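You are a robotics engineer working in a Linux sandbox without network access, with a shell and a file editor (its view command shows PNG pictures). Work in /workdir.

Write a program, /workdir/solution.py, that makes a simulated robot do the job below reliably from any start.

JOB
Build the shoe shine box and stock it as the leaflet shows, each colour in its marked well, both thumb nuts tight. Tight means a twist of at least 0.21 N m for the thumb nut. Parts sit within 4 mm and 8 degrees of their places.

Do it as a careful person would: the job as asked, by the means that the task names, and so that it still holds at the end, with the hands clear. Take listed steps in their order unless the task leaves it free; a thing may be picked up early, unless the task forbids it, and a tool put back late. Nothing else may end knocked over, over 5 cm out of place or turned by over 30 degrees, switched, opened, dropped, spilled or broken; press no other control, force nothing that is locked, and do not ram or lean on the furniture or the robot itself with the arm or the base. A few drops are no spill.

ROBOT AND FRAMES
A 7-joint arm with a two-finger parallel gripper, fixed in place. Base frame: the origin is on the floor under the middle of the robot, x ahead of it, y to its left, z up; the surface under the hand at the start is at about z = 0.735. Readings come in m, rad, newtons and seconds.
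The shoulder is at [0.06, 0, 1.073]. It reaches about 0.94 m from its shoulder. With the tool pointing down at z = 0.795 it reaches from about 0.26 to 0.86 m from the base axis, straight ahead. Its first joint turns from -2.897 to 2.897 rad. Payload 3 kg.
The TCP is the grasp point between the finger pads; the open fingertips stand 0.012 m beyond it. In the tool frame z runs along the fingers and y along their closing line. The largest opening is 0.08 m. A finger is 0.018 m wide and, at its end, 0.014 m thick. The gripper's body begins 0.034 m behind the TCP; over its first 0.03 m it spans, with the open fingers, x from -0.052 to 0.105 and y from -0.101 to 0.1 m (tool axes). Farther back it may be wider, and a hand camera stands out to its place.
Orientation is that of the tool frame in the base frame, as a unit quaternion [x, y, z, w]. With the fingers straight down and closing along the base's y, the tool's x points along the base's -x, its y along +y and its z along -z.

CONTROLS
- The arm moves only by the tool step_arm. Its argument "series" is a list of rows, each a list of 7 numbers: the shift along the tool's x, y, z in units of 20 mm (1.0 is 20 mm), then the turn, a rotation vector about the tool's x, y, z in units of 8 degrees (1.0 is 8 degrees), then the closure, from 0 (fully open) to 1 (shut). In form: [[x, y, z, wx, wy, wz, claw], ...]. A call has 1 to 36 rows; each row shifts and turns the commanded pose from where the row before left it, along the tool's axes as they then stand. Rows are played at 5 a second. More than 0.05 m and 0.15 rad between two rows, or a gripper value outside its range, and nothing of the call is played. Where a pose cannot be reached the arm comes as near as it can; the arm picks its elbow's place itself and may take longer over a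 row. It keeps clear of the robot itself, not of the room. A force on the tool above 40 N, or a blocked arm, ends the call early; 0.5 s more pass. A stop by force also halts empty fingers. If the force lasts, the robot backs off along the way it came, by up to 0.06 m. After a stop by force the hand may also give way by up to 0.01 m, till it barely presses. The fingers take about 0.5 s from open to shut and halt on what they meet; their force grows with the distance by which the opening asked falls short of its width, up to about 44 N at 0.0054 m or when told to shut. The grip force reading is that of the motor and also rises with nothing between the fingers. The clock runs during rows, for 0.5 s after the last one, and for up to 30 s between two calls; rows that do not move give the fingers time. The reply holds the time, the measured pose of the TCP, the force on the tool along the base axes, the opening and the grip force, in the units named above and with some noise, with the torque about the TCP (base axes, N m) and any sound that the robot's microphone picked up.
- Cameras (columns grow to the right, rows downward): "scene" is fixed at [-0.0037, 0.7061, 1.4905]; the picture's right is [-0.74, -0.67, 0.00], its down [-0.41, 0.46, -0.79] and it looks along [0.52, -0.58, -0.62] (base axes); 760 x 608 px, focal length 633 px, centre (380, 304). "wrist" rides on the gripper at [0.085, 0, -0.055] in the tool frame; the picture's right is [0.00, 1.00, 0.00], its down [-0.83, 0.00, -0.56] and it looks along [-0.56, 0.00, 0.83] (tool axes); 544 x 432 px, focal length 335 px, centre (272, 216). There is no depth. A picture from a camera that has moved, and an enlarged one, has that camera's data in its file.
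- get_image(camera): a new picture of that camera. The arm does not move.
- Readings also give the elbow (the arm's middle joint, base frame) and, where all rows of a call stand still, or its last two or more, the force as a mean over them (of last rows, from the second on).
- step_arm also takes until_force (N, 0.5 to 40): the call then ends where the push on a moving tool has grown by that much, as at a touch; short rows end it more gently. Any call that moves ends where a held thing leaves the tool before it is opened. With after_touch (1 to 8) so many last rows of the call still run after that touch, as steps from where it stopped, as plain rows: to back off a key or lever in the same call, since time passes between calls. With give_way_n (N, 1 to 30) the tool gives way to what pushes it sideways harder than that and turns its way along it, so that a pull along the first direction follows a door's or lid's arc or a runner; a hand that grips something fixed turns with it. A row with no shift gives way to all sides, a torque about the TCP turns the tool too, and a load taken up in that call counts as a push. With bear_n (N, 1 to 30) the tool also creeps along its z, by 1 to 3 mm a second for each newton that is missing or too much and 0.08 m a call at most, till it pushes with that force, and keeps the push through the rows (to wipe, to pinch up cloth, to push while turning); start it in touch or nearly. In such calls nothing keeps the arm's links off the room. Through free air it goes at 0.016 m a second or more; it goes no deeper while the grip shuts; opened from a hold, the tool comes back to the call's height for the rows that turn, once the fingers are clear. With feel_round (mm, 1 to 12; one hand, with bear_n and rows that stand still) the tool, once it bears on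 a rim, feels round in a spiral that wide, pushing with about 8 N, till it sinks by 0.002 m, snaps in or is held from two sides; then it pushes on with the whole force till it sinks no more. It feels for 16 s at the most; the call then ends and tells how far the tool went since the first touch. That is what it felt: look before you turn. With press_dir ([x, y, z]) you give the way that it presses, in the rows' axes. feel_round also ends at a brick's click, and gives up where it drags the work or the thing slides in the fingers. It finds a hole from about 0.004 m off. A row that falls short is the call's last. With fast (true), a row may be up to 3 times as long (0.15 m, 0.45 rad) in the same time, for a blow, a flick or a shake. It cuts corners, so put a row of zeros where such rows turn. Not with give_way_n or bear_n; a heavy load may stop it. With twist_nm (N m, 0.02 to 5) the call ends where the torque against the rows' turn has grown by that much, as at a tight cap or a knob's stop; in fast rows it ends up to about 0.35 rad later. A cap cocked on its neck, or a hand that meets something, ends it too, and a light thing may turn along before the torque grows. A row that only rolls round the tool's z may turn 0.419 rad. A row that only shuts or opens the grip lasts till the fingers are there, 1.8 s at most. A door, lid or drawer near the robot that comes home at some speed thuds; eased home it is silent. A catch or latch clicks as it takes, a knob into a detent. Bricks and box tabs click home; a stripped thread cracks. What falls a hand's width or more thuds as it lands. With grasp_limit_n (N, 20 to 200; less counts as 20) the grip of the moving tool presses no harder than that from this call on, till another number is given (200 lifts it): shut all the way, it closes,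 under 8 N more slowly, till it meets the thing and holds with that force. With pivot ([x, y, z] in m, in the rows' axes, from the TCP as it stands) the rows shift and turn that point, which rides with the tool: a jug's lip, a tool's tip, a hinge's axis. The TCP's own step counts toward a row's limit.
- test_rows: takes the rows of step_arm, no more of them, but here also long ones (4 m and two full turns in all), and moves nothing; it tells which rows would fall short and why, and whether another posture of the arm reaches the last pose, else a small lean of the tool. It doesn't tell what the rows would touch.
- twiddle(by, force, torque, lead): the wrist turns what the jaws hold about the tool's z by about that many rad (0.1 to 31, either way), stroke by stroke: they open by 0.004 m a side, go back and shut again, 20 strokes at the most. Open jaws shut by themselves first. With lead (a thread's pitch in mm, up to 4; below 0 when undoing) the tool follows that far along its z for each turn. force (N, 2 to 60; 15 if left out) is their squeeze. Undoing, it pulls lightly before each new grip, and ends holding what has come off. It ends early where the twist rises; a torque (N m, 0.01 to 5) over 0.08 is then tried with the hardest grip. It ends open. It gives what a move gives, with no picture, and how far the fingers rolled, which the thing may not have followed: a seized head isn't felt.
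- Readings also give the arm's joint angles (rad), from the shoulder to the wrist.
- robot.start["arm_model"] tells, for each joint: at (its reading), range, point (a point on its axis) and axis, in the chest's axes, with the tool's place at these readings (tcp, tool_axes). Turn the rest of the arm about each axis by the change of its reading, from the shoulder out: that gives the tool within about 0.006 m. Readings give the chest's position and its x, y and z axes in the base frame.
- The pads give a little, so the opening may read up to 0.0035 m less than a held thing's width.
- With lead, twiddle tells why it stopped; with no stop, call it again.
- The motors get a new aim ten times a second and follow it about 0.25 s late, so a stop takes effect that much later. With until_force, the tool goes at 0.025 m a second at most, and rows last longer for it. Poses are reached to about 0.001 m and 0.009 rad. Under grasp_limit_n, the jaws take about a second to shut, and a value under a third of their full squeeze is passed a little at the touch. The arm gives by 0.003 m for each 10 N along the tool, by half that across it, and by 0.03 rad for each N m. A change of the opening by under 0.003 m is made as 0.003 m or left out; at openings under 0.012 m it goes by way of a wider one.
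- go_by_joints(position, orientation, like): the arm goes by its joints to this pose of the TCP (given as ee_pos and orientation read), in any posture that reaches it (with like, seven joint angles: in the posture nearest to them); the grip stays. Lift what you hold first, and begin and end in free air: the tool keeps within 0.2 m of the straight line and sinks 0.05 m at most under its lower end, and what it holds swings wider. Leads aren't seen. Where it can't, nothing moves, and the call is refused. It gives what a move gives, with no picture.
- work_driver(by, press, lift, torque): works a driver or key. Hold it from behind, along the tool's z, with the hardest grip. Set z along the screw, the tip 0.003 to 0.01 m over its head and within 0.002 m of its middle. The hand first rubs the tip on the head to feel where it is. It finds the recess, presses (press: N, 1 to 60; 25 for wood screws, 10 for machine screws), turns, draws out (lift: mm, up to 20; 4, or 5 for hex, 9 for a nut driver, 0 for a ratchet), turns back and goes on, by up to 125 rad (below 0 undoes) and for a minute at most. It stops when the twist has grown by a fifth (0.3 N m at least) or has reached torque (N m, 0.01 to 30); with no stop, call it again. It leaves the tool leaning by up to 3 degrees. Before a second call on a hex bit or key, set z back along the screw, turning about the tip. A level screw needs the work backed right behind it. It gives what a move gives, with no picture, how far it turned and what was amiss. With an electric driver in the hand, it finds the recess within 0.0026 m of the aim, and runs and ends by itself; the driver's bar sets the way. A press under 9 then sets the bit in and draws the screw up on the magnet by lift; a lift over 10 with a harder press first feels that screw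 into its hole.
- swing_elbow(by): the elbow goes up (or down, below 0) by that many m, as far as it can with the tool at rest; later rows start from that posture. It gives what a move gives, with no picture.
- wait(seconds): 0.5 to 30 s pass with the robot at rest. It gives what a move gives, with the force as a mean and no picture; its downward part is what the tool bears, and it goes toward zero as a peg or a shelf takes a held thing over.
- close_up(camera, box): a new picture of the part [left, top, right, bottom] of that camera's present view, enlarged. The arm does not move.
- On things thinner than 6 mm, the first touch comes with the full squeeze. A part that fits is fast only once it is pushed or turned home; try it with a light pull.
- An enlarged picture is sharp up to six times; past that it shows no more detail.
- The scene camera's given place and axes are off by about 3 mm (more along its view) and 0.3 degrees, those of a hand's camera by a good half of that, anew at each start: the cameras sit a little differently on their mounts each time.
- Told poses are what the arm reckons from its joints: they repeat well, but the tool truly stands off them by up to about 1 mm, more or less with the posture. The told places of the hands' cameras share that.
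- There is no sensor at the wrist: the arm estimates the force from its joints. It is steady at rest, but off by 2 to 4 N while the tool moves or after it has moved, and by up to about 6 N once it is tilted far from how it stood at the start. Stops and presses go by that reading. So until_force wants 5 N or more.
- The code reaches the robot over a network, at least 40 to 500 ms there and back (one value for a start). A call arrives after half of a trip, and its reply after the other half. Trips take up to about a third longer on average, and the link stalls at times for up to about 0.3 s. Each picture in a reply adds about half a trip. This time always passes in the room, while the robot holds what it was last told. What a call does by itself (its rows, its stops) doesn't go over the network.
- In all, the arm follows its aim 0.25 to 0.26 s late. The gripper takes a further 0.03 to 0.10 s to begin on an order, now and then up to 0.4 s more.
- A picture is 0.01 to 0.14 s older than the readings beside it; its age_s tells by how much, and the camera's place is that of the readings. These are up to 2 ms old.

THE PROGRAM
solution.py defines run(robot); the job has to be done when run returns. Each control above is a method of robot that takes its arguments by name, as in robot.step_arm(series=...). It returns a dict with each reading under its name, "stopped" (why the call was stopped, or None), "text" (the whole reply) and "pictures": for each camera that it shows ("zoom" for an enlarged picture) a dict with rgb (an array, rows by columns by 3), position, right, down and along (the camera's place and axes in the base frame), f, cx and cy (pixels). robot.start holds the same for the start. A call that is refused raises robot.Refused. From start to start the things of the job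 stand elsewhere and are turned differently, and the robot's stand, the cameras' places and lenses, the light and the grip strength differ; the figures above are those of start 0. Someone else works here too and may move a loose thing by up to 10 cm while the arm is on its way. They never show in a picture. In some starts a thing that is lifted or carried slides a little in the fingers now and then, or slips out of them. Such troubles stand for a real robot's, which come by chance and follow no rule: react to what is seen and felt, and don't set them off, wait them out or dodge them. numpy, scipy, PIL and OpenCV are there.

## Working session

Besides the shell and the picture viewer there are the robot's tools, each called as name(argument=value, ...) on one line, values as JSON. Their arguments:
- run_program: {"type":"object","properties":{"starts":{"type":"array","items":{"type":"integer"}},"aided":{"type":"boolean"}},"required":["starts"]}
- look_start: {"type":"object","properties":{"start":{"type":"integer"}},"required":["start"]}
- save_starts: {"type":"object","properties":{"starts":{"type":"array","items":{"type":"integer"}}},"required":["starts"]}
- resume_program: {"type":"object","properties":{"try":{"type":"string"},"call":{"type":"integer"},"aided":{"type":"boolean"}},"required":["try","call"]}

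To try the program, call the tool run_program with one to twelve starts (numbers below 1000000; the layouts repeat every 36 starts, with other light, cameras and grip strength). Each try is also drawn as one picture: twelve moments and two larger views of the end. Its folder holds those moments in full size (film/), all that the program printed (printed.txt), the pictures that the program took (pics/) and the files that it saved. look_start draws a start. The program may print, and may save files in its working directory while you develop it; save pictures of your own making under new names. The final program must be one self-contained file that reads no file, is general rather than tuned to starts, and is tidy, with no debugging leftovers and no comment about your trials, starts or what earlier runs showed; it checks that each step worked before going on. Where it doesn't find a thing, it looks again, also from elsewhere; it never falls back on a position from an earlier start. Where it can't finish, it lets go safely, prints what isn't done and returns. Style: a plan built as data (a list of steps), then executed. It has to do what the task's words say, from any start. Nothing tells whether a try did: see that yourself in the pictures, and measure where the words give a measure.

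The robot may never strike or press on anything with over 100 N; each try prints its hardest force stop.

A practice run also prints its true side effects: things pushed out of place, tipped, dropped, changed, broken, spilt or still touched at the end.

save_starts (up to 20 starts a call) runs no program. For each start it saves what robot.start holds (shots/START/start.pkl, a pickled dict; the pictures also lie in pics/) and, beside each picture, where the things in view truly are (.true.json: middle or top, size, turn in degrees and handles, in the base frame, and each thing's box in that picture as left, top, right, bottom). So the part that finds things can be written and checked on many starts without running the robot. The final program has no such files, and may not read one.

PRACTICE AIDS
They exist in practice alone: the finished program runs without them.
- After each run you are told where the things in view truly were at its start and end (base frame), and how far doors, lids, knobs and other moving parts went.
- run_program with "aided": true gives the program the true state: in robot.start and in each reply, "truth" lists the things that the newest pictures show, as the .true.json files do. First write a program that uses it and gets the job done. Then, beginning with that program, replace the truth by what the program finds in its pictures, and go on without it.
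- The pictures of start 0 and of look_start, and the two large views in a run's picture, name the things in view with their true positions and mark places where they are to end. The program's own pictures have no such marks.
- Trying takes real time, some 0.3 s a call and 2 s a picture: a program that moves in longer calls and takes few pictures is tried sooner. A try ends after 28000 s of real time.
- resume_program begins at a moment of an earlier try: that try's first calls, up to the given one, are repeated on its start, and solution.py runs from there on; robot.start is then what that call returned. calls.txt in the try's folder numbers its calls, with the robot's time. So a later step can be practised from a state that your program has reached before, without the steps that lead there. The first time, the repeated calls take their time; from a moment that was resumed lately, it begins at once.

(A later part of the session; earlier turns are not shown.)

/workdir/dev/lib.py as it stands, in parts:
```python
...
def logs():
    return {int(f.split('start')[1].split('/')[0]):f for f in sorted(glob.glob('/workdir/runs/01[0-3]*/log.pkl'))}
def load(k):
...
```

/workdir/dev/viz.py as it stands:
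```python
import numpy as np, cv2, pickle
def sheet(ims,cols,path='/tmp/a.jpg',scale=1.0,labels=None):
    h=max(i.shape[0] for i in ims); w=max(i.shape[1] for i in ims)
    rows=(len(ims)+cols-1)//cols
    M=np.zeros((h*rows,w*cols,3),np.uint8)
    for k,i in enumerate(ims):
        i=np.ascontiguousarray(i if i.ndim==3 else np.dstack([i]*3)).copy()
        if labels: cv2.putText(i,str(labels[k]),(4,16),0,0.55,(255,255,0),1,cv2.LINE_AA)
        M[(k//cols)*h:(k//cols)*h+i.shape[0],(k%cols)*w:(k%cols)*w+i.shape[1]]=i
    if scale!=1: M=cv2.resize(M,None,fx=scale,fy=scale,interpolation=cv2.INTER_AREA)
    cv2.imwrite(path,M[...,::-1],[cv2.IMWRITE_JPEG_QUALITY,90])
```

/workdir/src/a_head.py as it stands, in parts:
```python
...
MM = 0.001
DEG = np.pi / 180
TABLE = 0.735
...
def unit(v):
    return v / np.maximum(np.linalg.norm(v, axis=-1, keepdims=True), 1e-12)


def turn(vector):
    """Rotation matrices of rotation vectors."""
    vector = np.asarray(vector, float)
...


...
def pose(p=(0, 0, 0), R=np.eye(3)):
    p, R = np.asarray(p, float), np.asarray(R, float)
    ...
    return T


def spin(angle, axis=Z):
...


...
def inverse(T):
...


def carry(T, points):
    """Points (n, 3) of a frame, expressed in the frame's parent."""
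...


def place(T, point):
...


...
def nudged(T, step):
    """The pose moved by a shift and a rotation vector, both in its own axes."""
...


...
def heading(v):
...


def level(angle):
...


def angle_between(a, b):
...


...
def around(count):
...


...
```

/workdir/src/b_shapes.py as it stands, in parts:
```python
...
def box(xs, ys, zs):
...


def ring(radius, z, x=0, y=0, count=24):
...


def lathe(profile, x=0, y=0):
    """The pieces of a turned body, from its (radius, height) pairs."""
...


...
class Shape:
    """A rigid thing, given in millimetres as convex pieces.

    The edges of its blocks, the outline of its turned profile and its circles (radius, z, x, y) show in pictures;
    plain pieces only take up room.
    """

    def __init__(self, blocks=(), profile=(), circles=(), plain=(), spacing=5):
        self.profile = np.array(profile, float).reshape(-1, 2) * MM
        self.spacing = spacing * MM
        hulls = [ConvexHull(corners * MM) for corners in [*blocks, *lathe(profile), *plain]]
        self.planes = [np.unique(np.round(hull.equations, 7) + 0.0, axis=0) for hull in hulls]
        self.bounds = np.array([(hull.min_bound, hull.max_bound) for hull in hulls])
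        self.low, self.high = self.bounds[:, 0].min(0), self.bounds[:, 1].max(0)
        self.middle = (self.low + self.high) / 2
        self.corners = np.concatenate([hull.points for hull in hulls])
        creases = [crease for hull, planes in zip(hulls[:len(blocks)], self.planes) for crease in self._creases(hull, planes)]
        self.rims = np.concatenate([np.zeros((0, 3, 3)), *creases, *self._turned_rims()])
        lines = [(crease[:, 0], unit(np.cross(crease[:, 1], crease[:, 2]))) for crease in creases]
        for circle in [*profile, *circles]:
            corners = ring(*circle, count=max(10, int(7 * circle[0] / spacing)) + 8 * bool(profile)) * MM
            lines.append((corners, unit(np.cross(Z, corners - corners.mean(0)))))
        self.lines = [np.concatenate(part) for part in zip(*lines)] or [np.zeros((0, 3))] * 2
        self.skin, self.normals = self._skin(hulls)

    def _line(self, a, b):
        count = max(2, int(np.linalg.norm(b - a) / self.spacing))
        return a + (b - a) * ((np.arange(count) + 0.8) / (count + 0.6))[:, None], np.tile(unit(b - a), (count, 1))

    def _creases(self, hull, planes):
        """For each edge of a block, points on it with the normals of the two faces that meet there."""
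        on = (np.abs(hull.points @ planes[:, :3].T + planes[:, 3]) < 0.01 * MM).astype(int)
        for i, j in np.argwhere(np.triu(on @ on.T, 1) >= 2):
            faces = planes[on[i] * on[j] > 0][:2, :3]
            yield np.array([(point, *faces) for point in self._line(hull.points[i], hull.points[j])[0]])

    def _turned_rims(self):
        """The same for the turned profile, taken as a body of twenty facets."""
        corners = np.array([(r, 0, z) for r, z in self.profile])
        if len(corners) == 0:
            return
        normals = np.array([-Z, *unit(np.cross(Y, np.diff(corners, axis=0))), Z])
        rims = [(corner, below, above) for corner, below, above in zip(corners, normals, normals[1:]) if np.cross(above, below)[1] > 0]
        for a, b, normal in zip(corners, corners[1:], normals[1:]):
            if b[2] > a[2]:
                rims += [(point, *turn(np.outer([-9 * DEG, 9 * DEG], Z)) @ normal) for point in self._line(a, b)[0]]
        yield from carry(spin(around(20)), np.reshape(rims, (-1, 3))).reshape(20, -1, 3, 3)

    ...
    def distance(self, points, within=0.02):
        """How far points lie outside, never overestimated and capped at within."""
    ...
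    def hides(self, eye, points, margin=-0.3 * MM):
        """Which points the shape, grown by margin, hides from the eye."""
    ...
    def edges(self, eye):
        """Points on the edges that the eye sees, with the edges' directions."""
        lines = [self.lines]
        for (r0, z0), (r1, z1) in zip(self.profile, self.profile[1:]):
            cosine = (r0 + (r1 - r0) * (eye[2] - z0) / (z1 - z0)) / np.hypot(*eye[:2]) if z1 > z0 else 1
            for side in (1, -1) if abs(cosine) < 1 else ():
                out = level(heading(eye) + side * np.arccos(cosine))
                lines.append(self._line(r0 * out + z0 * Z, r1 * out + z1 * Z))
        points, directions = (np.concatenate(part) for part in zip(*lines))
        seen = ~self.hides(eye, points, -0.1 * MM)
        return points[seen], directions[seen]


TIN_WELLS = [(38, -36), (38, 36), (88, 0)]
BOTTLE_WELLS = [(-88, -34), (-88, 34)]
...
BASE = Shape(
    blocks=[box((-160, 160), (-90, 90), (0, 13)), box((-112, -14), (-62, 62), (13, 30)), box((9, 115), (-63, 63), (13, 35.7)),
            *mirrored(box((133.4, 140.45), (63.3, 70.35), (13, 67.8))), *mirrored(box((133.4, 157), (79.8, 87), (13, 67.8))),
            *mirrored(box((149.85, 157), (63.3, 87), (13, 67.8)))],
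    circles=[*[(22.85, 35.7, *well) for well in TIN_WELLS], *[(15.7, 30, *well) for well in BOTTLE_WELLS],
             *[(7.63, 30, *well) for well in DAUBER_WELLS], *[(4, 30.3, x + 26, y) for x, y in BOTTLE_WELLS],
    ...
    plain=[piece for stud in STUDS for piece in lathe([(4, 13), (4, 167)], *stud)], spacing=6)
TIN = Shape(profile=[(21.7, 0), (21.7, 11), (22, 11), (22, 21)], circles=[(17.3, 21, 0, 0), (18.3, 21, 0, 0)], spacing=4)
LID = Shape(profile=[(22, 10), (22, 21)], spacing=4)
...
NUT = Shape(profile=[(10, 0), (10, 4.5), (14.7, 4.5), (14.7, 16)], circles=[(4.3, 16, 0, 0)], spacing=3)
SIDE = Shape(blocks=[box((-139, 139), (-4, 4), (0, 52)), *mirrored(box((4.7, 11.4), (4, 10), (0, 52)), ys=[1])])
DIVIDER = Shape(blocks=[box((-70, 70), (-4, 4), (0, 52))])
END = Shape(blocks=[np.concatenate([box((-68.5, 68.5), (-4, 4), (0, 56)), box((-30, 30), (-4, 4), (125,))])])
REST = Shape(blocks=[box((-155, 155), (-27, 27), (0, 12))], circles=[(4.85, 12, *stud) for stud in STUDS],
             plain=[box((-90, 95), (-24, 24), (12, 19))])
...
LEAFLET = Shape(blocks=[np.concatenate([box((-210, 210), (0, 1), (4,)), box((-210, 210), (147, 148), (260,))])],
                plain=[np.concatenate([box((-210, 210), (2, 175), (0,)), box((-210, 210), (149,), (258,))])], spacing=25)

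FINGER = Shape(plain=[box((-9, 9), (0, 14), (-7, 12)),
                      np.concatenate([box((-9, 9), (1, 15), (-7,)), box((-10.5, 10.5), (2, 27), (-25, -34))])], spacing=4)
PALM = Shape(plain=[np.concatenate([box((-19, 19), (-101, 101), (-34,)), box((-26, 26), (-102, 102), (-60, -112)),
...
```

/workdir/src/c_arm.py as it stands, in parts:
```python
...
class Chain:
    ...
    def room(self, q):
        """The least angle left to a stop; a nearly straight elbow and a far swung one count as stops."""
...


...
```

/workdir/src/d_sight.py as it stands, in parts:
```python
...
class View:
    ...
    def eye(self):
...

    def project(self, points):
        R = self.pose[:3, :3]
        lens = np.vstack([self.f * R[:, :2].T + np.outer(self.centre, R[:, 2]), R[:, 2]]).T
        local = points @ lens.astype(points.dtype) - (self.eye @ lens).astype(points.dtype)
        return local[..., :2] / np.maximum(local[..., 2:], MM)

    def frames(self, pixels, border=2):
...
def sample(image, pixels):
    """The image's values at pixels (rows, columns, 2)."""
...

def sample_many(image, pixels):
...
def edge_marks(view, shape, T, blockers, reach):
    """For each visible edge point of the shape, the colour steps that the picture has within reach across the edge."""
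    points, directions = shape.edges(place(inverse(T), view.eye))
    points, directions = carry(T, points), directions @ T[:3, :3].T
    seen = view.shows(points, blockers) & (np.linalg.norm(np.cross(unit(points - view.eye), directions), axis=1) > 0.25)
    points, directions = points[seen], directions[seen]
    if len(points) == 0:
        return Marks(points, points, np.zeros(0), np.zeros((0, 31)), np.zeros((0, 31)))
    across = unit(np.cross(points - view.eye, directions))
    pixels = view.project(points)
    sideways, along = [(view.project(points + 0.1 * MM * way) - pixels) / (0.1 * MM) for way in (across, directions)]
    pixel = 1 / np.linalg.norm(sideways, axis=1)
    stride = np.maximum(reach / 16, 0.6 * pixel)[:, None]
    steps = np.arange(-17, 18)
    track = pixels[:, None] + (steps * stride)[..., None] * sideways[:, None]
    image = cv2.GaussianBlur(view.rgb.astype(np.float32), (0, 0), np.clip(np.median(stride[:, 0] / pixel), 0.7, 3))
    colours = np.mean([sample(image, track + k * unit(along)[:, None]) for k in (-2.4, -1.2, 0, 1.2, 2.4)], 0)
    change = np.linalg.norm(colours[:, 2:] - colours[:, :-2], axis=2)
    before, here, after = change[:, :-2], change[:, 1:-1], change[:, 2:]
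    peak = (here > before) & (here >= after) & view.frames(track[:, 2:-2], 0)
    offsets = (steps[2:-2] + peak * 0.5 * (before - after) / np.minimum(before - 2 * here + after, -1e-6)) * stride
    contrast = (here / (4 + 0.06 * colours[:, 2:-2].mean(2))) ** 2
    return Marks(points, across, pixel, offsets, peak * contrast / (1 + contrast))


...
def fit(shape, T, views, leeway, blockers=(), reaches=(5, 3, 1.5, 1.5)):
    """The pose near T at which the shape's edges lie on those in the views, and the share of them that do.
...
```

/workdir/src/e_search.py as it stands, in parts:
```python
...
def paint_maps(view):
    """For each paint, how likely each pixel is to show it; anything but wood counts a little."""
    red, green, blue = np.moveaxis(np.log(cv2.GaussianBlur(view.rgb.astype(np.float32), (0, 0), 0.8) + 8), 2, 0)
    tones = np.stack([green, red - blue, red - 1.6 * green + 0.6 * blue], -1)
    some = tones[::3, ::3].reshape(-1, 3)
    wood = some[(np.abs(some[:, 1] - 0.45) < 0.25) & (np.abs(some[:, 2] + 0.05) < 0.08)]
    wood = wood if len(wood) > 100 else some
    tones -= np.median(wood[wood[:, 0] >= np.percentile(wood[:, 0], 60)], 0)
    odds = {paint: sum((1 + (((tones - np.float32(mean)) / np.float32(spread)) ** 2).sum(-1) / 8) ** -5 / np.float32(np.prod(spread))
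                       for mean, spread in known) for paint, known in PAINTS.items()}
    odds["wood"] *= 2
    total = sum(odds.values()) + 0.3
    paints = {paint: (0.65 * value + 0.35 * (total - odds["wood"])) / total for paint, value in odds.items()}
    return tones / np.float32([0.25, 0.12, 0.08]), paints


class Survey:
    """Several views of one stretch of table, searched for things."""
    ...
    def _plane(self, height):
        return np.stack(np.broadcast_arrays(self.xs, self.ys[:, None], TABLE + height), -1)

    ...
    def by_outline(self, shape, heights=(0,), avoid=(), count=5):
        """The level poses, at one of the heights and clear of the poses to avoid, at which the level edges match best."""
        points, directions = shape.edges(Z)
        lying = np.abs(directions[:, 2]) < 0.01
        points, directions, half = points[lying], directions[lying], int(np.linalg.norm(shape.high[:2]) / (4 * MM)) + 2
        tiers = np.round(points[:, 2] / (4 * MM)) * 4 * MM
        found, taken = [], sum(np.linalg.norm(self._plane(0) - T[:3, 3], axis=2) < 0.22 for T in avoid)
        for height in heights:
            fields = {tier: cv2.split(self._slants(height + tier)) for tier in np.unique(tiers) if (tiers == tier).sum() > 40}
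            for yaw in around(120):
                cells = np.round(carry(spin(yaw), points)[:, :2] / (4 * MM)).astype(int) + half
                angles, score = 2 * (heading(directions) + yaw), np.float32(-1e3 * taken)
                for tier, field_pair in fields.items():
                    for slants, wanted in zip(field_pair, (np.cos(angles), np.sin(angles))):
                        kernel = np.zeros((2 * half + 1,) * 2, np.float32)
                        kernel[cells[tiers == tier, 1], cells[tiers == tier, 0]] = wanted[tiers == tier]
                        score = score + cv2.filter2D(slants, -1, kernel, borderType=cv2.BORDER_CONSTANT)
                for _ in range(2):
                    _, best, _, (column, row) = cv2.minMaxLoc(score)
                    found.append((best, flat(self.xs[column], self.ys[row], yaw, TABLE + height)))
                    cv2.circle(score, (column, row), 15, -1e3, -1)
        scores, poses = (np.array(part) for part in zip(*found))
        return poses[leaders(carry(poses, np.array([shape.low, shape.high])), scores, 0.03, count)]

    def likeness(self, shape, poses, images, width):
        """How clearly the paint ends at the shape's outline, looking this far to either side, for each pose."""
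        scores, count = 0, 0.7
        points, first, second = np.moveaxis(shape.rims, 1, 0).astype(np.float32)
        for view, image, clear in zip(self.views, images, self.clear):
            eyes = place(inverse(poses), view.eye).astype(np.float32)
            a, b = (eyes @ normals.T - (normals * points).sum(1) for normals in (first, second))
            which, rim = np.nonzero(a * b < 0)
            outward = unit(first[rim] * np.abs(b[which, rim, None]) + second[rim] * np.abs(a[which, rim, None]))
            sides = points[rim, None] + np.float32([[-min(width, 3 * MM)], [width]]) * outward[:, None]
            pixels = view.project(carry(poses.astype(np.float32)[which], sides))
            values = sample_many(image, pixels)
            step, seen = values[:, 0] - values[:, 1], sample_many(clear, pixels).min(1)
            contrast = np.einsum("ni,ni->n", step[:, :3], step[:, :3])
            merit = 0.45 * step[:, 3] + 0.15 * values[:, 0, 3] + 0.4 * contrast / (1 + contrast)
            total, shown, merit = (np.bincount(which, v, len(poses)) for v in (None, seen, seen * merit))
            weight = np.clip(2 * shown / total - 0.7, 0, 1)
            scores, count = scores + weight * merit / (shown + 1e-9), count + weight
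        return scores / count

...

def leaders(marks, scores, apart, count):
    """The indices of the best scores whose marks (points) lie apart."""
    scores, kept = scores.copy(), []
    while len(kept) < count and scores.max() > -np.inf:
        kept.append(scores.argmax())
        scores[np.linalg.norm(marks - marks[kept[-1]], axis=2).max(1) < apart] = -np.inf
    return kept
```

View /tmp/a.jpg

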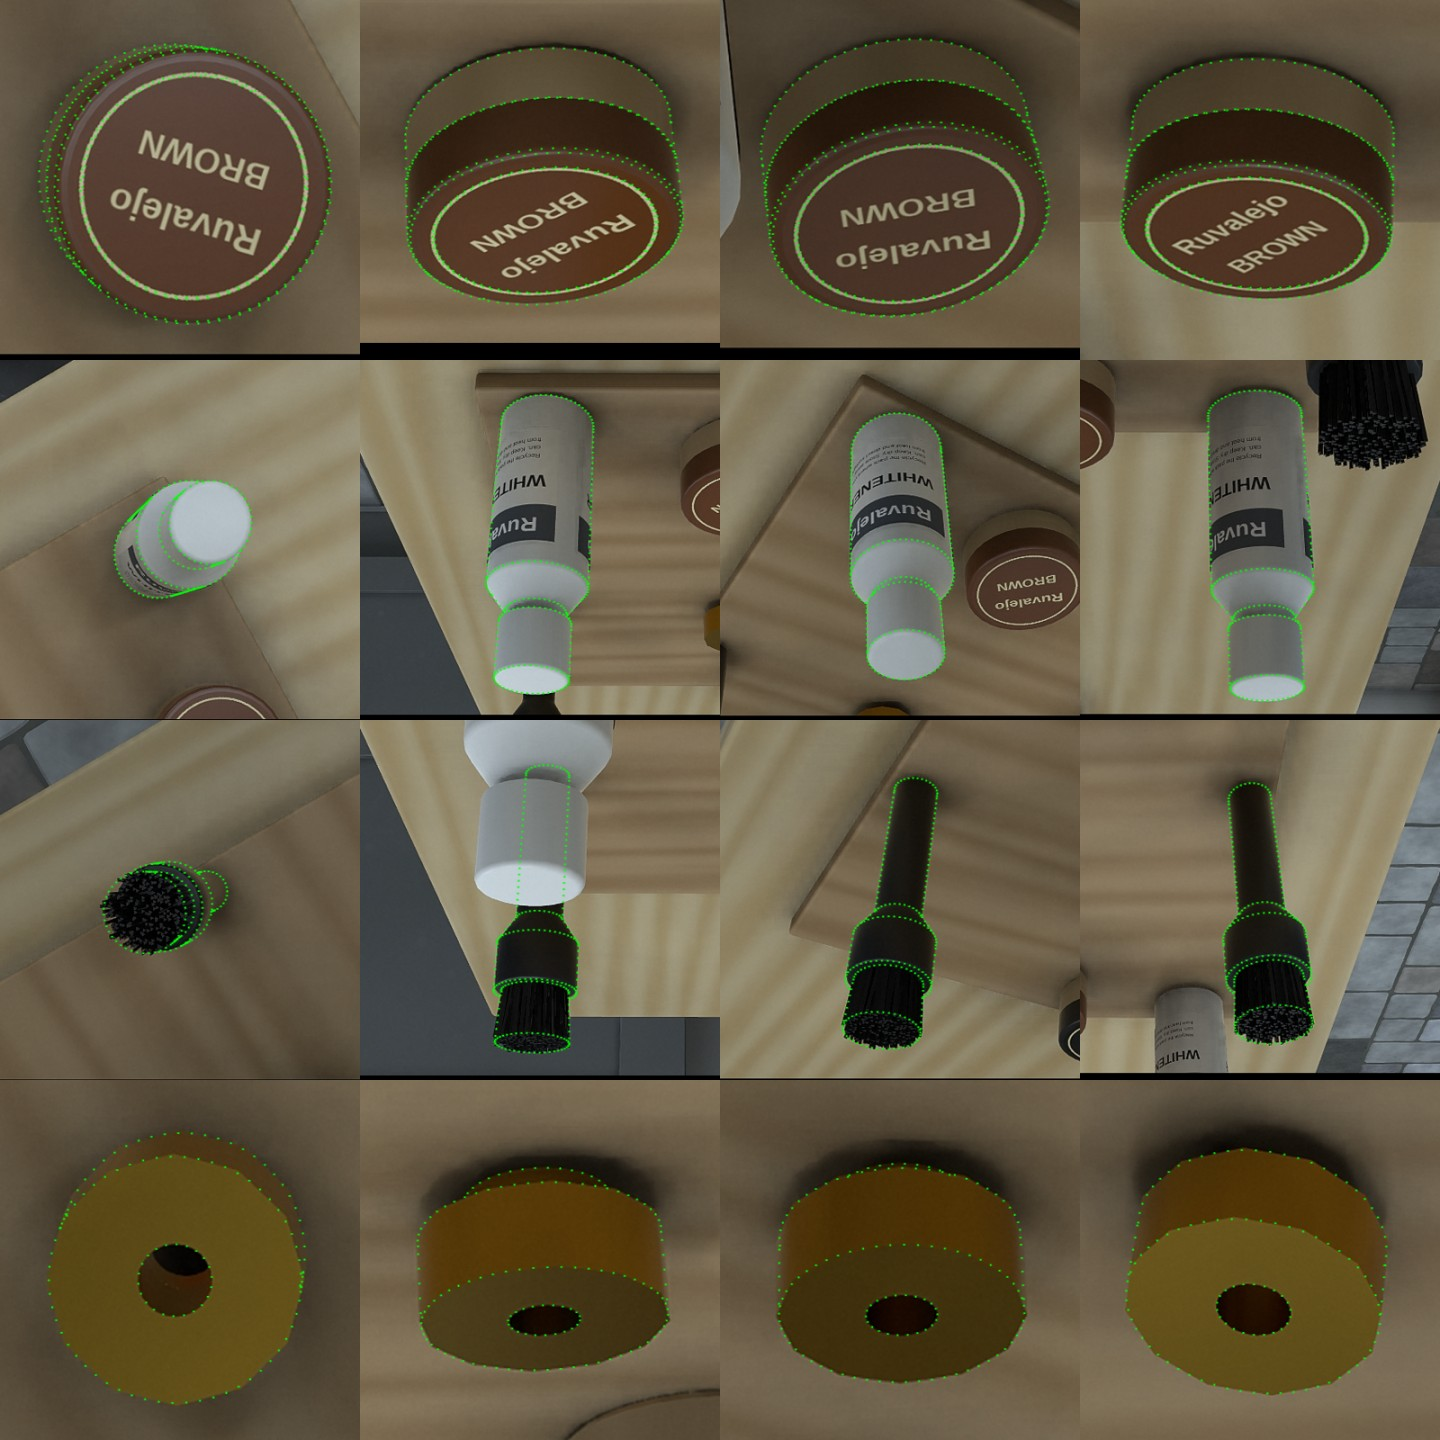

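```bash
cd /workdir; python - <<'E'
s=open('src/b_shapes.py').read()
s=s.replace('''    The edges of its blocks, the outline of its turned profile and its circles (radius, z, x, y) show in pictures;
    plain pieces only take up room.''','''    The edges of its blocks, the outline of its turned profile, its circles (radius, z, x, y) and its printed
    circles show in pictures; plain pieces only take up room.''')
s=s.replace("circles=(), plain=(), spacing=5)","circles=(), printed=(), plain=(), spacing=5)")
i=s.index("        lines = [(crease[:, 0]"); j=s.index("        self.skin, self.normals")
s=s[:i]+'''        lines = [np.column_stack([c[:, 0], unit(np.cross(c[:, 1], c[:, 2])), np.zeros(len(c))]) for c in creases]
        for circle in [*profile, *circles, *printed]:
            points = ring(*circle, count=max(10, int(7 * circle[0] / spacing)) + 8 * bool(profile)) * MM
            lines.append(np.column_stack([points, unit(np.cross(Z, points - points.mean(0))), [circle in printed] * len(points)]))
        self.lines = np.concatenate([np.zeros((0, 7)), *lines])
'''+s[j:]
s=s.replace('''        return a + (b - a) * ((np.arange(count) + 0.8) / (count + 0.6))[:, None], np.tile(unit(b - a), (count, 1))''','''        return a + (b - a) * ((np.arange(count) + 0.8) / (count + 0.6))[:, None]''')
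s=s.replace("self._line(hull.points[i], hull.points[j])[0]]","self._line(hull.points[i], hull.points[j])]").replace("self._line(a, b)[0]]","self._line(a, b)]")
i=s.index('        """Points on the edges that the eye sees'); j=s.index("TIN_WELLS =")
s=s[:i]+'''        """Points on the edges that the eye sees, the edges' directions, and which are printed lines."""
        lines = [self.lines]
        for (r0, z0), (r1, z1) in zip(self.profile, self.profile[1:]):
            cosine = (r0 + (r1 - r0) * (eye[2] - z0) / (z1 - z0)) / np.hypot(*eye[:2]) if z1 > z0 else 1
            for side in (1, -1) if abs(cosine) < 1 else ():
                out = level(heading(eye) + side * np.arccos(cosine))
                a, b = r0 * out + z0 * Z, r1 * out + z1 * Z
                lines.append([(*point, *unit(b - a), 0) for point in self._line(a, b)])
        lines = np.concatenate(lines)
        lines = lines[~self.hides(eye, lines[:, :3], -0.15 * MM)]
        return lines[:, :3], lines[:, 3:6], lines[:, 6] > 0


'''+s[j:]
i=s.index("TIN = Shape"); j=s.index("SIDE = Shape")
s=s[:i]+'''TIN = Shape(profile=[(21.9, 1.2), (22, 10.9), (21.8, 20.7)], printed=[(17.8, 21)], plain=lathe([(20.5, 0), (20.5, 21)]), spacing=3.5)
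LID = Shape(profile=[(22, 10.9), (21.8, 20.7)], spacing=4)
BOTTLE = Shape(profile=[(15, 2), (15, 62), (8.8, 70.5), (10.4, 74), (10.4, 91.5)], plain=lathe([(13, 0), (14, 2)]), spacing=3.5)
DAUBER = Shape(profile=[(6.9, 1.5), (6.9, 50), (12, 57.8), (12, 72.4), (9.8, 72.4), (10.5, 87.5)], plain=lathe([(5.5, 0), (6, 2)]),
               spacing=3.5)
BRUSH = Shape(profile=[(12, 60), (12, 72.4), (10.5, 87.5)], spacing=4)
NUT = Shape(profile=[(9, 0), (9, 4.9), (14.7, 4.9), (14.7, 16)], circles=[(4.3, 16), (4.3, 0)], spacing=3)
'''+s[j:]
open('src/b_shapes.py','w').write(s)

s=open('src/d_sight.py').read()
s=s.replace('''        R = self.pose[:3, :3]
        lens = np.vstack([self.f * R[:, :2].T + np.outer(self.centre, R[:, 2]), R[:, 2]]).T
        local = points @ lens.astype(points.dtype) - (self.eye @ lens).astype(points.dtype)
        return local[..., :2] / np.maximum(local[..., 2:], MM)
''','''        lens = np.array([[self.f, 0, self.centre[0]], [0, self.f, self.centre[1]], Z]) @ inverse(self.pose)[:3]
        local = lens[:, :3].astype(points.dtype) @ points.reshape(-1, 3).T + lens[:, 3:].astype(points.dtype)
        return np.stack(local[:2] / np.maximum(local[2], MM), -1).reshape(points.shape[:-1] + (2,))
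''')
s=s.replace("points, directions = shape.edges(place(inverse(T), view.eye))","points, directions, printed = shape.edges(place(inverse(T), view.eye))")
s=s.replace("    points, directions = points[seen], directions[seen]\n","    points, directions, printed = points[seen], directions[seen], printed[seen]\n")
s=s.replace('''    steps = np.arange(-17, 18)
''','''    steps = np.arange(-18, 19)
''')
s=s.replace('''    change = np.linalg.norm(colours[:, 2:] - colours[:, :-2], axis=2)
''','''    slope, ridge = colours[:, 3:-1] - colours[:, 1:-3], colours[:, 2:-2] - (colours[:, 4:] + colours[:, :-4]) / 2
    change = np.linalg.norm(np.where(printed[:, None, None], ridge, slope), axis=2)
''')
s=s.replace("track[:, 2:-2], 0)","track[:, 3:-3], 0)").replace("(steps[2:-2] + peak","(steps[3:-3] + peak").replace("colours[:, 2:-2].mean(2))) ** 2","colours[:, 3:-3].mean(2))) ** 2")
open('src/d_sight.py','w').write(s)

s=open('src/e_search.py').read()
s=s.replace("points, directions = shape.edges(Z)","points, directions, _ = shape.edges(Z)")
s=s.replace('''    paints = {paint: (0.65 * value + 0.35 * (total - odds["wood"])) / total for paint, value in odds.items()}
    return tones / np.float32([0.25, 0.12, 0.08]), paints''','''    return (tones / (0.25, 0.12, 0.08)).astype(np.float16), {paint: (255 * value / total).astype(np.uint8) for paint, value in odds.items()}''')
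s=s.replace('"""For each paint, how likely each pixel is to show it; anything but wood counts a little."""','"""The picture\'s tones, and for each paint how likely (0 to 255) each pixel is to show it."""')
i=s.index('    def likeness('); j=s.index('def leaders(')
s=s[:i]+'''    def _likeness(self, shape, poses, images, width):
        """How clearly the paint ends at the shape's outline, looking this far to either side, for each pose."""
        scores, count = 0, 0.7
        points, first, second = np.moveaxis(shape.rims[::1 + 2 * (width > 3 * MM)], 1, 0).astype(np.float32)
        inward, poses = min(width, 0.15 * np.median(shape.high - shape.low)), poses.astype(np.float32)
        for view, image, clear in zip(self.views, images, self.clear):
            eyes = place(inverse(poses), view.eye).astype(np.float32)
            a, b = (eyes @ normals.T - (normals * points).sum(1) for normals in (first, second))
            which, rim = np.nonzero(a * b < 0)
            outward = unit(first[rim] * np.abs(b[which, rim, None]) + second[rim] * np.abs(a[which, rim, None]))
            at, outward = (np.einsum("nij,nj->ni", poses[which, :3, :3], v) for v in (points[rim], outward))
            pixels = view.project((at + poses[which, :3, 3])[:, None] + np.float32([[-inward], [width]]) * outward[:, None])
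            values = sample_many(image, pixels)
            step, seen = values[:, 0] - values[:, 1], sample_many(clear, pixels[:, :1])[:, 0]
            contrast = np.einsum("ni,ni->n", step[:, :3], step[:, :3])
            merit = 0.45 * step[:, 3] + 0.15 * values[:, 0, 3] + 0.4 * contrast / (1 + contrast)
            total, shown, merit = (np.bincount(which, v, len(poses)) for v in (None, seen, seen * merit))
            weight = np.clip(2 * shown / total - 0.5, 0, 1)
            scores, count = scores + weight * merit / (shown + 1e-9), count + weight
        return scores / count

    def spots(self, shape, paint, count):
        """The points in space at which the views agree on a patch of the paint."""
        width = np.median(shape.high - shape.low) / (4 * MM)
        heights = np.arange(0.012, max(shape.high[2], 0.04) + 0.005, 0.009)
        layers = []
        for height in heights:
            total, seen = 0, 1.0
            for view, paints, clear in zip(self.views, self.paints, self.clear):
                pixels = view.project(self._plane(height))
                image, shown = sample(paints[paint], pixels).astype(np.float32), sample(clear, pixels)
                patch = cv2.blur(image, (3, 3)) - cv2.blur(image, (int(1.5 * width) * 2 + 1,) * 2)
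                total, seen = total + shown * np.sqrt(np.maximum(patch, 0)), seen + shown
            layers.append(total / seen)
        best, layer = np.max(layers, 0), np.argmax(layers, 0)
        spots = []
        for _ in range(count):
            column, row = cv2.minMaxLoc(best)[3]
            spots.append((self.xs[column], self.ys[row], TABLE + heights[layer[row, column]]))
            cv2.circle(best, (column, row), int(max(width, 7)), 0, -1)
        return np.array(spots)

    def by_paint(self, look, paint, spots, count):
        """The poses near the spots, low over the table, at which the look's outline suits the paint best."""
        shape, size = look.shape, look.shape.high - look.shape.low
        images = [np.dstack([tones, (0.65 * paints[paint] + 0.35 * (255 - paints["wood"])) / 255]).astype(np.float32)
                  for tones, paints in zip(self.tones, self.paints)]
        tries = 40 + 4 * len(look.attitudes)
        poses = pose(np.repeat(spots, tries, 0), np.resize(look.attitudes, (tries * len(spots), 3, 3)))
        poses = poses @ pose(-shape.middle + self.random.uniform(-0.35, 0.35, (len(poses), 3)) * size)
        ends = shape.middle + np.outer((-0.5, 0.5), size[2] * Z if len(shape.profile) else size * X)
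        strides = np.geomspace(max(0.01, 0.13 * np.median(size)), MM, 8 + int(size.max() / 0.05))
        for stride in strides:
            lowest = (poses[:, 2, :3] @ shape.corners.T).min(1) + poses[:, 2, 3] - TABLE - shape.low[2]
            poses[:, 2, 3] += np.clip(lowest, -MM, look.highest) - lowest
            scores = self._likeness(shape, poses, images, MM + 0.45 * stride) - 2 * np.clip(lowest - 0.01, 0, 0.02)
            kept = leaders(carry(poses, ends), scores, 0.015 + 0.03 * (stride < 2 * MM), count + int(min(stride, 0.01) / MM))
            best = poses[kept], scores[kept]
            steps = self.random.normal(size=(len(kept), 24, 6)) * stride
            steps *= np.concatenate([0.35 + np.minimum(size, 0.2) / 0.1, 1.4 * np.array(look.sway) / size.max()])
            steps[:, 0] = 0
            poses = (nudged((poses[kept] @ pose(shape.middle))[:, None], steps) @ pose(-shape.middle)).reshape(-1, 4, 4)
        return best

    def share(self, shape, T, paint):
        """How much of what the views show of the shape has the paint."""
        total, count = 0, 1e-6
        points, normals = carry(T, shape.skin), shape.normals @ T[:3, :3].T
        for view, paints, clear in zip(self.views, self.paints, self.clear):
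            pixels = view.project(points)[None]
            weight = np.maximum((normals * unit(view.eye - points)).sum(1) - 0.3, 0) * sample(clear, pixels)[0]
            total, count = total + weight @ sample(paints[paint], pixels)[0] / 255, count + weight.sum()
        return total / count


'''+s[j:]
s=s.replace("return np.stack(np.broadcast_arrays(self.xs, self.ys[:, None], TABLE + height), -1)","return np.stack(np.broadcast_arrays(self.xs, self.ys[:, None], TABLE + height), -1).astype(np.float32)")
open('src/e_search.py','w').write(s)
E
cat > src/f_things.py <<'E'


# ---------------------------------------------------------------------------------------------- the things

# A look is one way in which a thing may stand or lie: the piece of it that shows its paint, the attitudes to
# start from, how freely these vary about its three axes, and how high it may rest.
Look = namedtuple("Look", "shape attitudes sway highest", defaults=[0.037])


def tipped(degrees, count):
    return np.concatenate([turn(np.outer(around(count), Z)) @ turn(angle * DEG * X) for angle in degrees])


def disc_looks(shape):
    return [Look(shape, tipped([0], 1), (0, 0, 0)), Look(shape, tipped([18], 8), (0.5, 0.5, 0))]


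def stick_looks(top, shape):
    return [Look(top, tipped([0], 1), (0, 0, 0)), Look(shape, tipped([65, 80, 90], 24), (1, 1, 0))]


def panel_looks(shape):
    return [Look(shape, tipped([0], 48), (0, 0, 1)), Look(shape, tipped([-90, -25, 25, 90], 36), (3, 1, 1))]


@dataclass(eq=False)
class Kind:
    name: str
    shape: Shape
    looks: list

    @property
    def round(self):
        return len(self.shape.profile) > 0

    def leeway(self, millimetres, degrees):
        return [millimetres] * 3 + [degrees, degrees, 0 if self.round else degrees]


TINS = Kind("tin", TIN, disc_looks(LID))
BOTTLES = Kind("bottle", BOTTLE, stick_looks(BOTTLE, BOTTLE))
DAUBERS = Kind("dauber", DAUBER, stick_looks(BRUSH, DAUBER))
NUTS = Kind("thumb nut", NUT, disc_looks(NUT))
SIDES = Kind("side panel", SIDE, panel_looks(SIDE))
DIVIDERS = Kind("divider", DIVIDER, panel_looks(DIVIDER))
ENDS = Kind("end panel", END, panel_looks(END))
RESTS = Kind("foot rest", REST, [])


@dataclass(eq=False)
class Thing:
    kind: Kind
    paint: str
    pose: np.ndarray = None
    done: bool = False

    def __str__(self):
        return f"{self.paint} {self.kind.name}"


Find = namedtuple("Find", "merit kind paint pose")


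def overlap(shape, T, others):
    """How deep the shape reaches into any of the others (shape, pose)."""
    points = carry(T, shape.skin[::3])
    return max([-np.percentile(other.distance(carry(inverse(U), points)), 4) for other, U in others], default=0)


def finds(survey, kind, paint, known):
    """What may be a thing of this kind and paint in the survey, apart from the known things (shape, pose)."""
    spots = survey.spots(kind.shape, paint, 12 if kind.round else 16)
    for look in kind.looks:
        for T, likeness in zip(*survey.by_paint(look, paint, spots, 3)):
            if likeness > 0.2 and overlap(kind.shape, T, known) < 5 * MM:
                twins = [T, T @ spin(np.pi)] if kind is SIDES else [T]
                best = max((fit(kind.shape, U, survey.views, kind.leeway(4, 6 if any(look.sway[:2]) else 1), reaches=(4, 3, 2))
                            for U in twins), key=lambda f: f.quality)
                yield Find(likeness + best.quality + 0.5 * survey.share(look.shape, best.pose, paint), kind, paint, best.pose)


def identify(survey, wanted, known):
    """Gives poses to those of the wanted things that the survey shows, the most evident first."""
    known = list(known)
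    found = [find for kind, paint in dict.fromkeys((t.kind, t.paint) for t in wanted) for find in finds(survey, kind, paint, known)]
    for find in sorted(found, key=lambda f: -f.merit):
        thing = next((t for t in wanted if t.pose is None and (t.kind, t.paint) == (find.kind, find.paint)), None)
        if thing and find.merit > 0.9 and overlap(find.kind.shape, find.pose, known) < 3 * MM:
            thing.pose = find.pose
            thing.merit = find.merit
            known.append((find.kind.shape, find.pose))
    return found
E
cat > dev/tfind.py <<'E'
import sys; sys.path.insert(0,'/workdir/dev')
from lib import *
LB=pickle.load(open('/workdir/dev/labels.pkl','rb'))
NM={'tin':'polish tin'}
def main():
  for k in [int(a) for a in sys.argv[1:]] or logs():
    V,truth=load(k); B,m,res=LB[k]
    for v in V: v.pose=v.pose@m
    t0=time.time(); print('==',k,end=' ')
    S=Survey([v for v in V if v.tag=='sweep' or v.tag=='stock'])
    Ts,sc=S.by_paint(Look(LEAFLET,tipped([0],24),(0,0,1),0),'white',S._plane(.13)[20::30,20::30].reshape(-1,3),3)
    fs=[fit(LEAFLET,T,S.views,[8,8,0,0,0,3],reaches=(8,5,3)) for T in Ts]; D=inverse(B)@fs[0].pose
    print('leaflet',D[:2,3],round(heading(D[:3,0])/DEG),sc.round(2),[round(float(f.quality),2) for f in fs],round(time.time()-t0,1))
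    for tag,W in (('stock',[Thing(K,c) for K in(TINS,DAUBERS) for c in('black','brown','cream')]+[Thing(BOTTLES,'blue'),Thing(BOTTLES,'white'),Thing(NUTS,'yellow'),Thing(NUTS,'yellow')]),('rack',[Thing(SIDES,'red'),Thing(SIDES,'red'),Thing(DIVIDERS,'yellow'),Thing(ENDS,'green'),Thing(ENDS,'green')])):
        S=Survey([v for v in V if v.tag==tag]); F=identify(S,W,[(BASE,B),(LEAFLET,fs[0].pose)])
        for t in W:
            name='thumb nut' if t.kind is NUTS else f"{t.paint} {NM.get(t.kind.name,t.kind.name)}"
            if t.pose is None: print(name,'MISSING',[round(float(f.merit),2) for f in F if (f.kind,f.paint)==(t.kind,t.paint)],end=' | '); continue
            c=place(t.pose,t.kind.shape.middle)
            d=min((np.linalg.norm(u['centre']-c)*1000,abs(u['tilt']-angle_between(Z,t.pose[:3,2])/DEG)) for u in truth if u['name']==name)
            nx=max([f.merit for f in F if (f.kind,f.paint)==(t.kind,t.paint) and all(u.pose is None or np.linalg.norm(place(f.pose,f.kind.shape.middle)-place(u.pose,u.kind.shape.middle))>.04 for u in W)],default=0)
            print(f"{t.paint[:3]}{t.kind.name[:3]} {t.merit*100:.0f}/{nx*100:.0f}({d[0]:.0f},{d[1]:.0f})",end=' ')
            if t.kind is SIDES: print('c%+.0f'%(inverse(B)@t.pose)[0,1],end=' ')
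    print(round(time.time()-t0,1))
main()
E
export OMP_NUM_THREADS=1 OPENBLAS_NUM_THREADS=1; python dev/tfind.py 1 13 25 29 33 > /tmp/o1 2>&1 & python dev/tfind.py 7 10 11 12 > /tmp/o2 2>&1; wait; cat /tmp/o1 /tmp/o2
```

```text
/workdir/src/e_search.py:112: RuntimeWarning: invalid value encountered in divide
  weight = np.clip(2 * shown / total - 0.5, 0, 1)
== 1 leaflet [ 0.139 -0.196] 174 [0.25 0.24 0.24] [0.4, 0.43, 0.39] 2.6
Traceback (most recent call last):
  File "/workdir/dev/tfind.py", line 25, in <module>
    main()
    ~~~~^^
  File "/workdir/dev/tfind.py", line 15, in main
    S=Survey([v for v in V if v.tag==tag]); F=identify(S,W,[(BASE,B),(LEAFLET,fs[0].pose)])
                                              ~~~~~~~~^^^^^^^^^^^^^^^^^^^^^^^^^^^^^^^^^^^^^
  File "/workdir/src/f_things.py", line 85, in identify
    found = [find for kind, paint in dict.fromkeys((t.kind, t.paint) for t in wanted) for find in finds(survey, kind, paint, known)]
                                                                                                  ~~~~~^^^^^^^^^^^^^^^^^^^^^^^^^^^^
  File "/workdir/src/f_things.py", line 74, in finds
    for T, likeness in zip(*survey.by_paint(look, paint, spots, 3)):
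                            ~~~~~~~~~~~~~~~^^^^^^^^^^^^^^^^^^^^^^^
  File "/workdir/src/e_search.py", line 150, in by_paint
    scores = self._likeness(shape, poses, images, MM + 0.45 * stride) - 2 * np.clip(lowest - 0.01, 0, 0.02)
             ~~~~~~~~~~~~~~^^^^^^^^^^^^^^^^^^^^^^^^^^^^^^^^^^^^^^^^^^
  File "/workdir/src/e_search.py", line 107, in _likeness
    values = sample_many(image, pixels)
  File "/workdir/src/d_sight.py", line 46, in sample_many
    return np.concatenate([sample(image, pixels[first:first + 30000]) for first in range(0, len(pixels), 30000)])
           ~~~~~~~~~~~~~~^^^^^^^^^^^^^^^^^^^^^^^^^^^^^^^^^^^^^^^^^^^^^^^^^^^^^^^^^^^^^^^^^^^^^^^^^^^^^^^^^^^^^^^^
ValueError: need at least one array to concatenate
/workdir/src/e_search.py:112: RuntimeWarning: invalid value encountered in divide
  weight = np.clip(2 * shown / total - 0.5, 0, 1)
== 7 leaflet [0.676 0.088] 77 [0.28 0.28] [0.14, 0.38] 2.6
Traceback (most recent call last):
  File "/workdir/dev/tfind.py", line 25, in <module>
    main()
    ~~~~^^
  File "/workdir/dev/tfind.py", line 15, in main
    S=Survey([v for v in V if v.tag==tag]); F=identify(S,W,[(BASE,B),(LEAFLET,fs[0].pose)])
                                              ~~~~~~~~^^^^^^^^^^^^^^^^^^^^^^^^^^^^^^^^^^^^^
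  File "/workdir/src/f_things.py", line 85, in identify
    found = [find for kind, paint in dict.fromkeys((t.kind, t.paint) for t in wanted) for find in finds(survey, kind, paint, known)]
                                                                                                  ~~~~~^^^^^^^^^^^^^^^^^^^^^^^^^^^^
  File "/workdir/src/f_things.py", line 74, in finds
    for T, likeness in zip(*survey.by_paint(look, paint, spots, 3)):
                            ~~~~~~~~~~~~~~~^^^^^^^^^^^^^^^^^^^^^^^
  File "/workdir/src/e_search.py", line 150, in by_paint
    scores = self._likeness(shape, poses, images, MM + 0.45 * stride) - 2 * np.clip(lowest - 0.01, 0, 0.02)
             ~~~~~~~~~~~~~~^^^^^^^^^^^^^^^^^^^^^^^^^^^^^^^^^^^^^^^^^^
  File "/workdir/src/e_search.py", line 107, in _likeness
    values = sample_many(image, pixels)
  File "/workdir/src/d_sight.py", line 46, in sample_many
    return np.concatenate([sample(image, pixels[first:first + 30000]) for first in range(0, len(pixels), 30000)])
           ~~~~~~~~~~~~~~^^^^^^^^^^^^^^^^^^^^^^^^^^^^^^^^^^^^^^^^^^^^^^^^^^^^^^^^^^^^^^^^^^^^^^^^^^^^^^^^^^^^^^^^
ValueError: need at least one array to concatenate
```

```bash
cd /workdir; python - <<'E'
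s=open('src/e_search.py').read()
s=s.replace("shape.rims[::1 + 2 * (width > 3 * MM)], 1, 0)","self.random.permutation(shape.rims)[:250 if width > 3 * MM else None], 1, 0)")
s=s.replace("            which, rim = np.nonzero(a * b < 0)\n","            which, rim = np.nonzero((a * b < 0) | (np.arange(len(points)) == 0))\n")
open('src/e_search.py','w').write(s)
s=open('src/b_shapes.py').read()
s=s.replace('''
FINGER =''','''LEAFLET_FOOT = Shape(blocks=[np.concatenate([box((-210, 210), (0, 1), (4,)), box((-210, 210), (55, 56), (100,))])], spacing=10)

FINGER =''')
open('src/b_shapes.py','w').write(s)
s=open('dev/tfind.py').read()
s=s.replace("Look(LEAFLET,tipped([0],24),(0,0,1),0),'white',S._plane(.13)[20::30,20::30].reshape(-1,3),3)","Look(LEAFLET_FOOT,turn(np.outer(heading(B[:3,0])+np.linspace(-.6,.6,9),Z)),(0,0,1),0),'white',S._plane(.05)[10::15,10::15].reshape(-1,3),5)")
s=s.replace("D=inverse(B)@fs[0].pose","fs.sort(key=lambda f:-f.quality); D=inverse(B)@fs[0].pose")
open('dev/tfind.py','w').write(s)
E
cat > dev/both.sh <<'E'
export OMP_NUM_THREADS=1 OPENBLAS_NUM_THREADS=1; python $1 1 13 25 29 33 > /tmp/o1 2>&1 & python $1 7 10 11 12 > /tmp/o2 2>&1; wait; cat /tmp/o1 /tmp/o2
E
sh dev/both.sh dev/tfind.py
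```

```text
== 1 leaflet [-0.054  0.249] -5 [0.33 0.24] [0.8, 0.3] 16.2
blatin 156/74(3,1) brotin 96/0(2,21) cretin 128/0(2,10) bladau 133/77(2,1) brodau 121/67(1,1) credau 134/0(2,3) blubot 149/0(2,0) whibot 169/87(1,2) yelthu 181/174(1,6) yelthu 179/174(1,1) redsid 163/158(2,1) c-1 redsid 163/158(2,1) c-1 yeldiv 181/0(2,1) greend 168/148(1,0) greend 167/148(1,0) 34.7
== 13 leaflet [-0.062  0.134] 0 [0.37 0.29] [0.78, 0.35] 22.8
blatin 156/0(1,3) brotin 139/0(1,3) cretin 149/0(2,2) bladau 155/0(1,2) brodau 144/83(2,2) credau 108/0(1,2) blubot 162/0(1,0) whibot 172/0(2,0) yelthu 177/0(185,11) yelthu 176/0(2,1) redsid 183/0(2,2) c-0 redsid 169/0(2,0) c-1 yeldiv 190/0(3,0) greend 174/170(2,0) greend 172/170(2,0) 37.6
== 25 leaflet [-0.03   0.195] -6 [0.44 0.35 0.32] [0.81, 0.48, 0.46] 18.0
blatin 129/0(3,3) brotin 123/0(2,2) cretin 170/0(2,2) bladau 127/76(5,2) brodau 129/68(1,1) credau 103/0(1,0) blubot 149/83(2,1) whibot 180/80(2,1) yelthu 180/0(164,1) yelthu 158/0(1,3) redsid 167/161(1,2) c-1 redsid 166/161(1,2) c-1 yeldiv 193/0(2,2) greend 171/167(1,0) greend 171/167(1,0) 35.2
== 29 leaflet [0.108 0.222] -3 [0.47 0.34 0.34] [0.84, 0.49, 0.45] 16.9
blatin 169/75(2,3) brotin 118/74(2,1) cretin 177/0(2,0) bladau 149/82(2,1) brodau 141/102(1,1) credau 98/70(2,1) blubot 155/0(2,0) whibot 114/0(36,53) yelthu 189/0(2,2) yelthu 188/0(204,2) redsid 167/164(1,1) c-1 redsid 165/164(1,1) c-1 yeldiv 189/0(2,0) greend 177/171(1,0) greend 172/171(1,0) 34.5
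== 33 leaflet [-0.059  0.206] 4 [0.4  0.3  0.26] [0.81, 0.48, 0.47] 16.1
blatin 162/0(2,2) brotin 138/0(1,1) cretin 143/0(2,19) bladau 156/84(2,3) brodau 144/0(2,1) credau 127/0(2,1) blubot 160/0(2,0) whibot 178/0(1,0) yelthu 184/0(1,1) yelthu 168/0(246,52) redsid 175/162(1,1) c-1 redsid 174/162(1,1) c-1 yeldiv 194/0(2,1) greend 182/176(2,0) greend 181/176(2,0) 32.7
== 7 leaflet [-0.006  0.228] -9 [0.44 0.34 0.31] [0.89, 0.51, 0.47] 20.0
blatin 158/61(0,1) brotin 130/0(1,1) cretin 165/0(2,17) bladau 148/81(1,1) brodau 147/86(1,1) credau 116/0(1,1) blubot 165/0(1,0) whibot 180/0(1,0) yelthu 188/184(158,1) yelthu 188/184(158,2) redsid 172/167(1,0) c-1 redsid 172/167(1,0) c-1 yeldiv 197/0(1,0) greend 187/167(1,0) greend 184/167(1,0) 37.1
== 10 leaflet [0.01  0.189] -4 [0.5  0.34 0.33] [0.89, 0.45, 0.44] 19.6
blatin 152/0(1,1) brotin 135/0(4,6) cretin 177/0(1,1) bladau 157/80(3,1) brodau 143/85(2,1) credau 133/0(1,0) blubot 163/0(2,0) whibot 173/0(1,0) yelthu 193/0(1,1) yelthu 191/0(1,2) redsid 177/165(2,1) c-1 redsid 175/165(2,1) c-1 yeldiv 198/0(1,0) greend 182/121(1,0) greend 182/121(1,0) 36.5
== 11 leaflet [0.057 0.187] -2 [0.51 0.37 0.36] [0.85, 0.47, 0.45] 14.6
blatin 159/0(2,1) brotin 136/0(2,1) cretin 184/0(2,1) bladau 155/74(2,2) brodau 142/82(2,2) credau 110/0(1,1) blubot 164/0(1,0) whibot 161/0(2,0) yelthu 186/184(165,3) yelthu 186/184(166,2) redsid 172/0(1,1) c-1 redsid 171/0(1,1) c-1 yeldiv 193/0(2,0) greend 179/178(2,0) greend 178/178(2,0) 31.1
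== 12 leaflet [0.1   0.173] 4 [0.48 0.36 0.36] [0.87, 0.52, 0.47] 23.9
blatin 178/0(2,4) brotin 142/0(2,2) cretin 160/0(2,0) bladau 158/81(1,1) brodau 135/79(1,1) credau 114/72(1,1) blubot 159/68(1,1) whibot 178/0(1,0) yelthu 191/187(1,2) yelthu 190/187(1,1) redsid 174/171(1,1) c-1 redsid 174/171(1,1) c-1 yeldiv 195/0(1,0) greend 182/168(1,0) greend 176/168(1,0) 43.1
```

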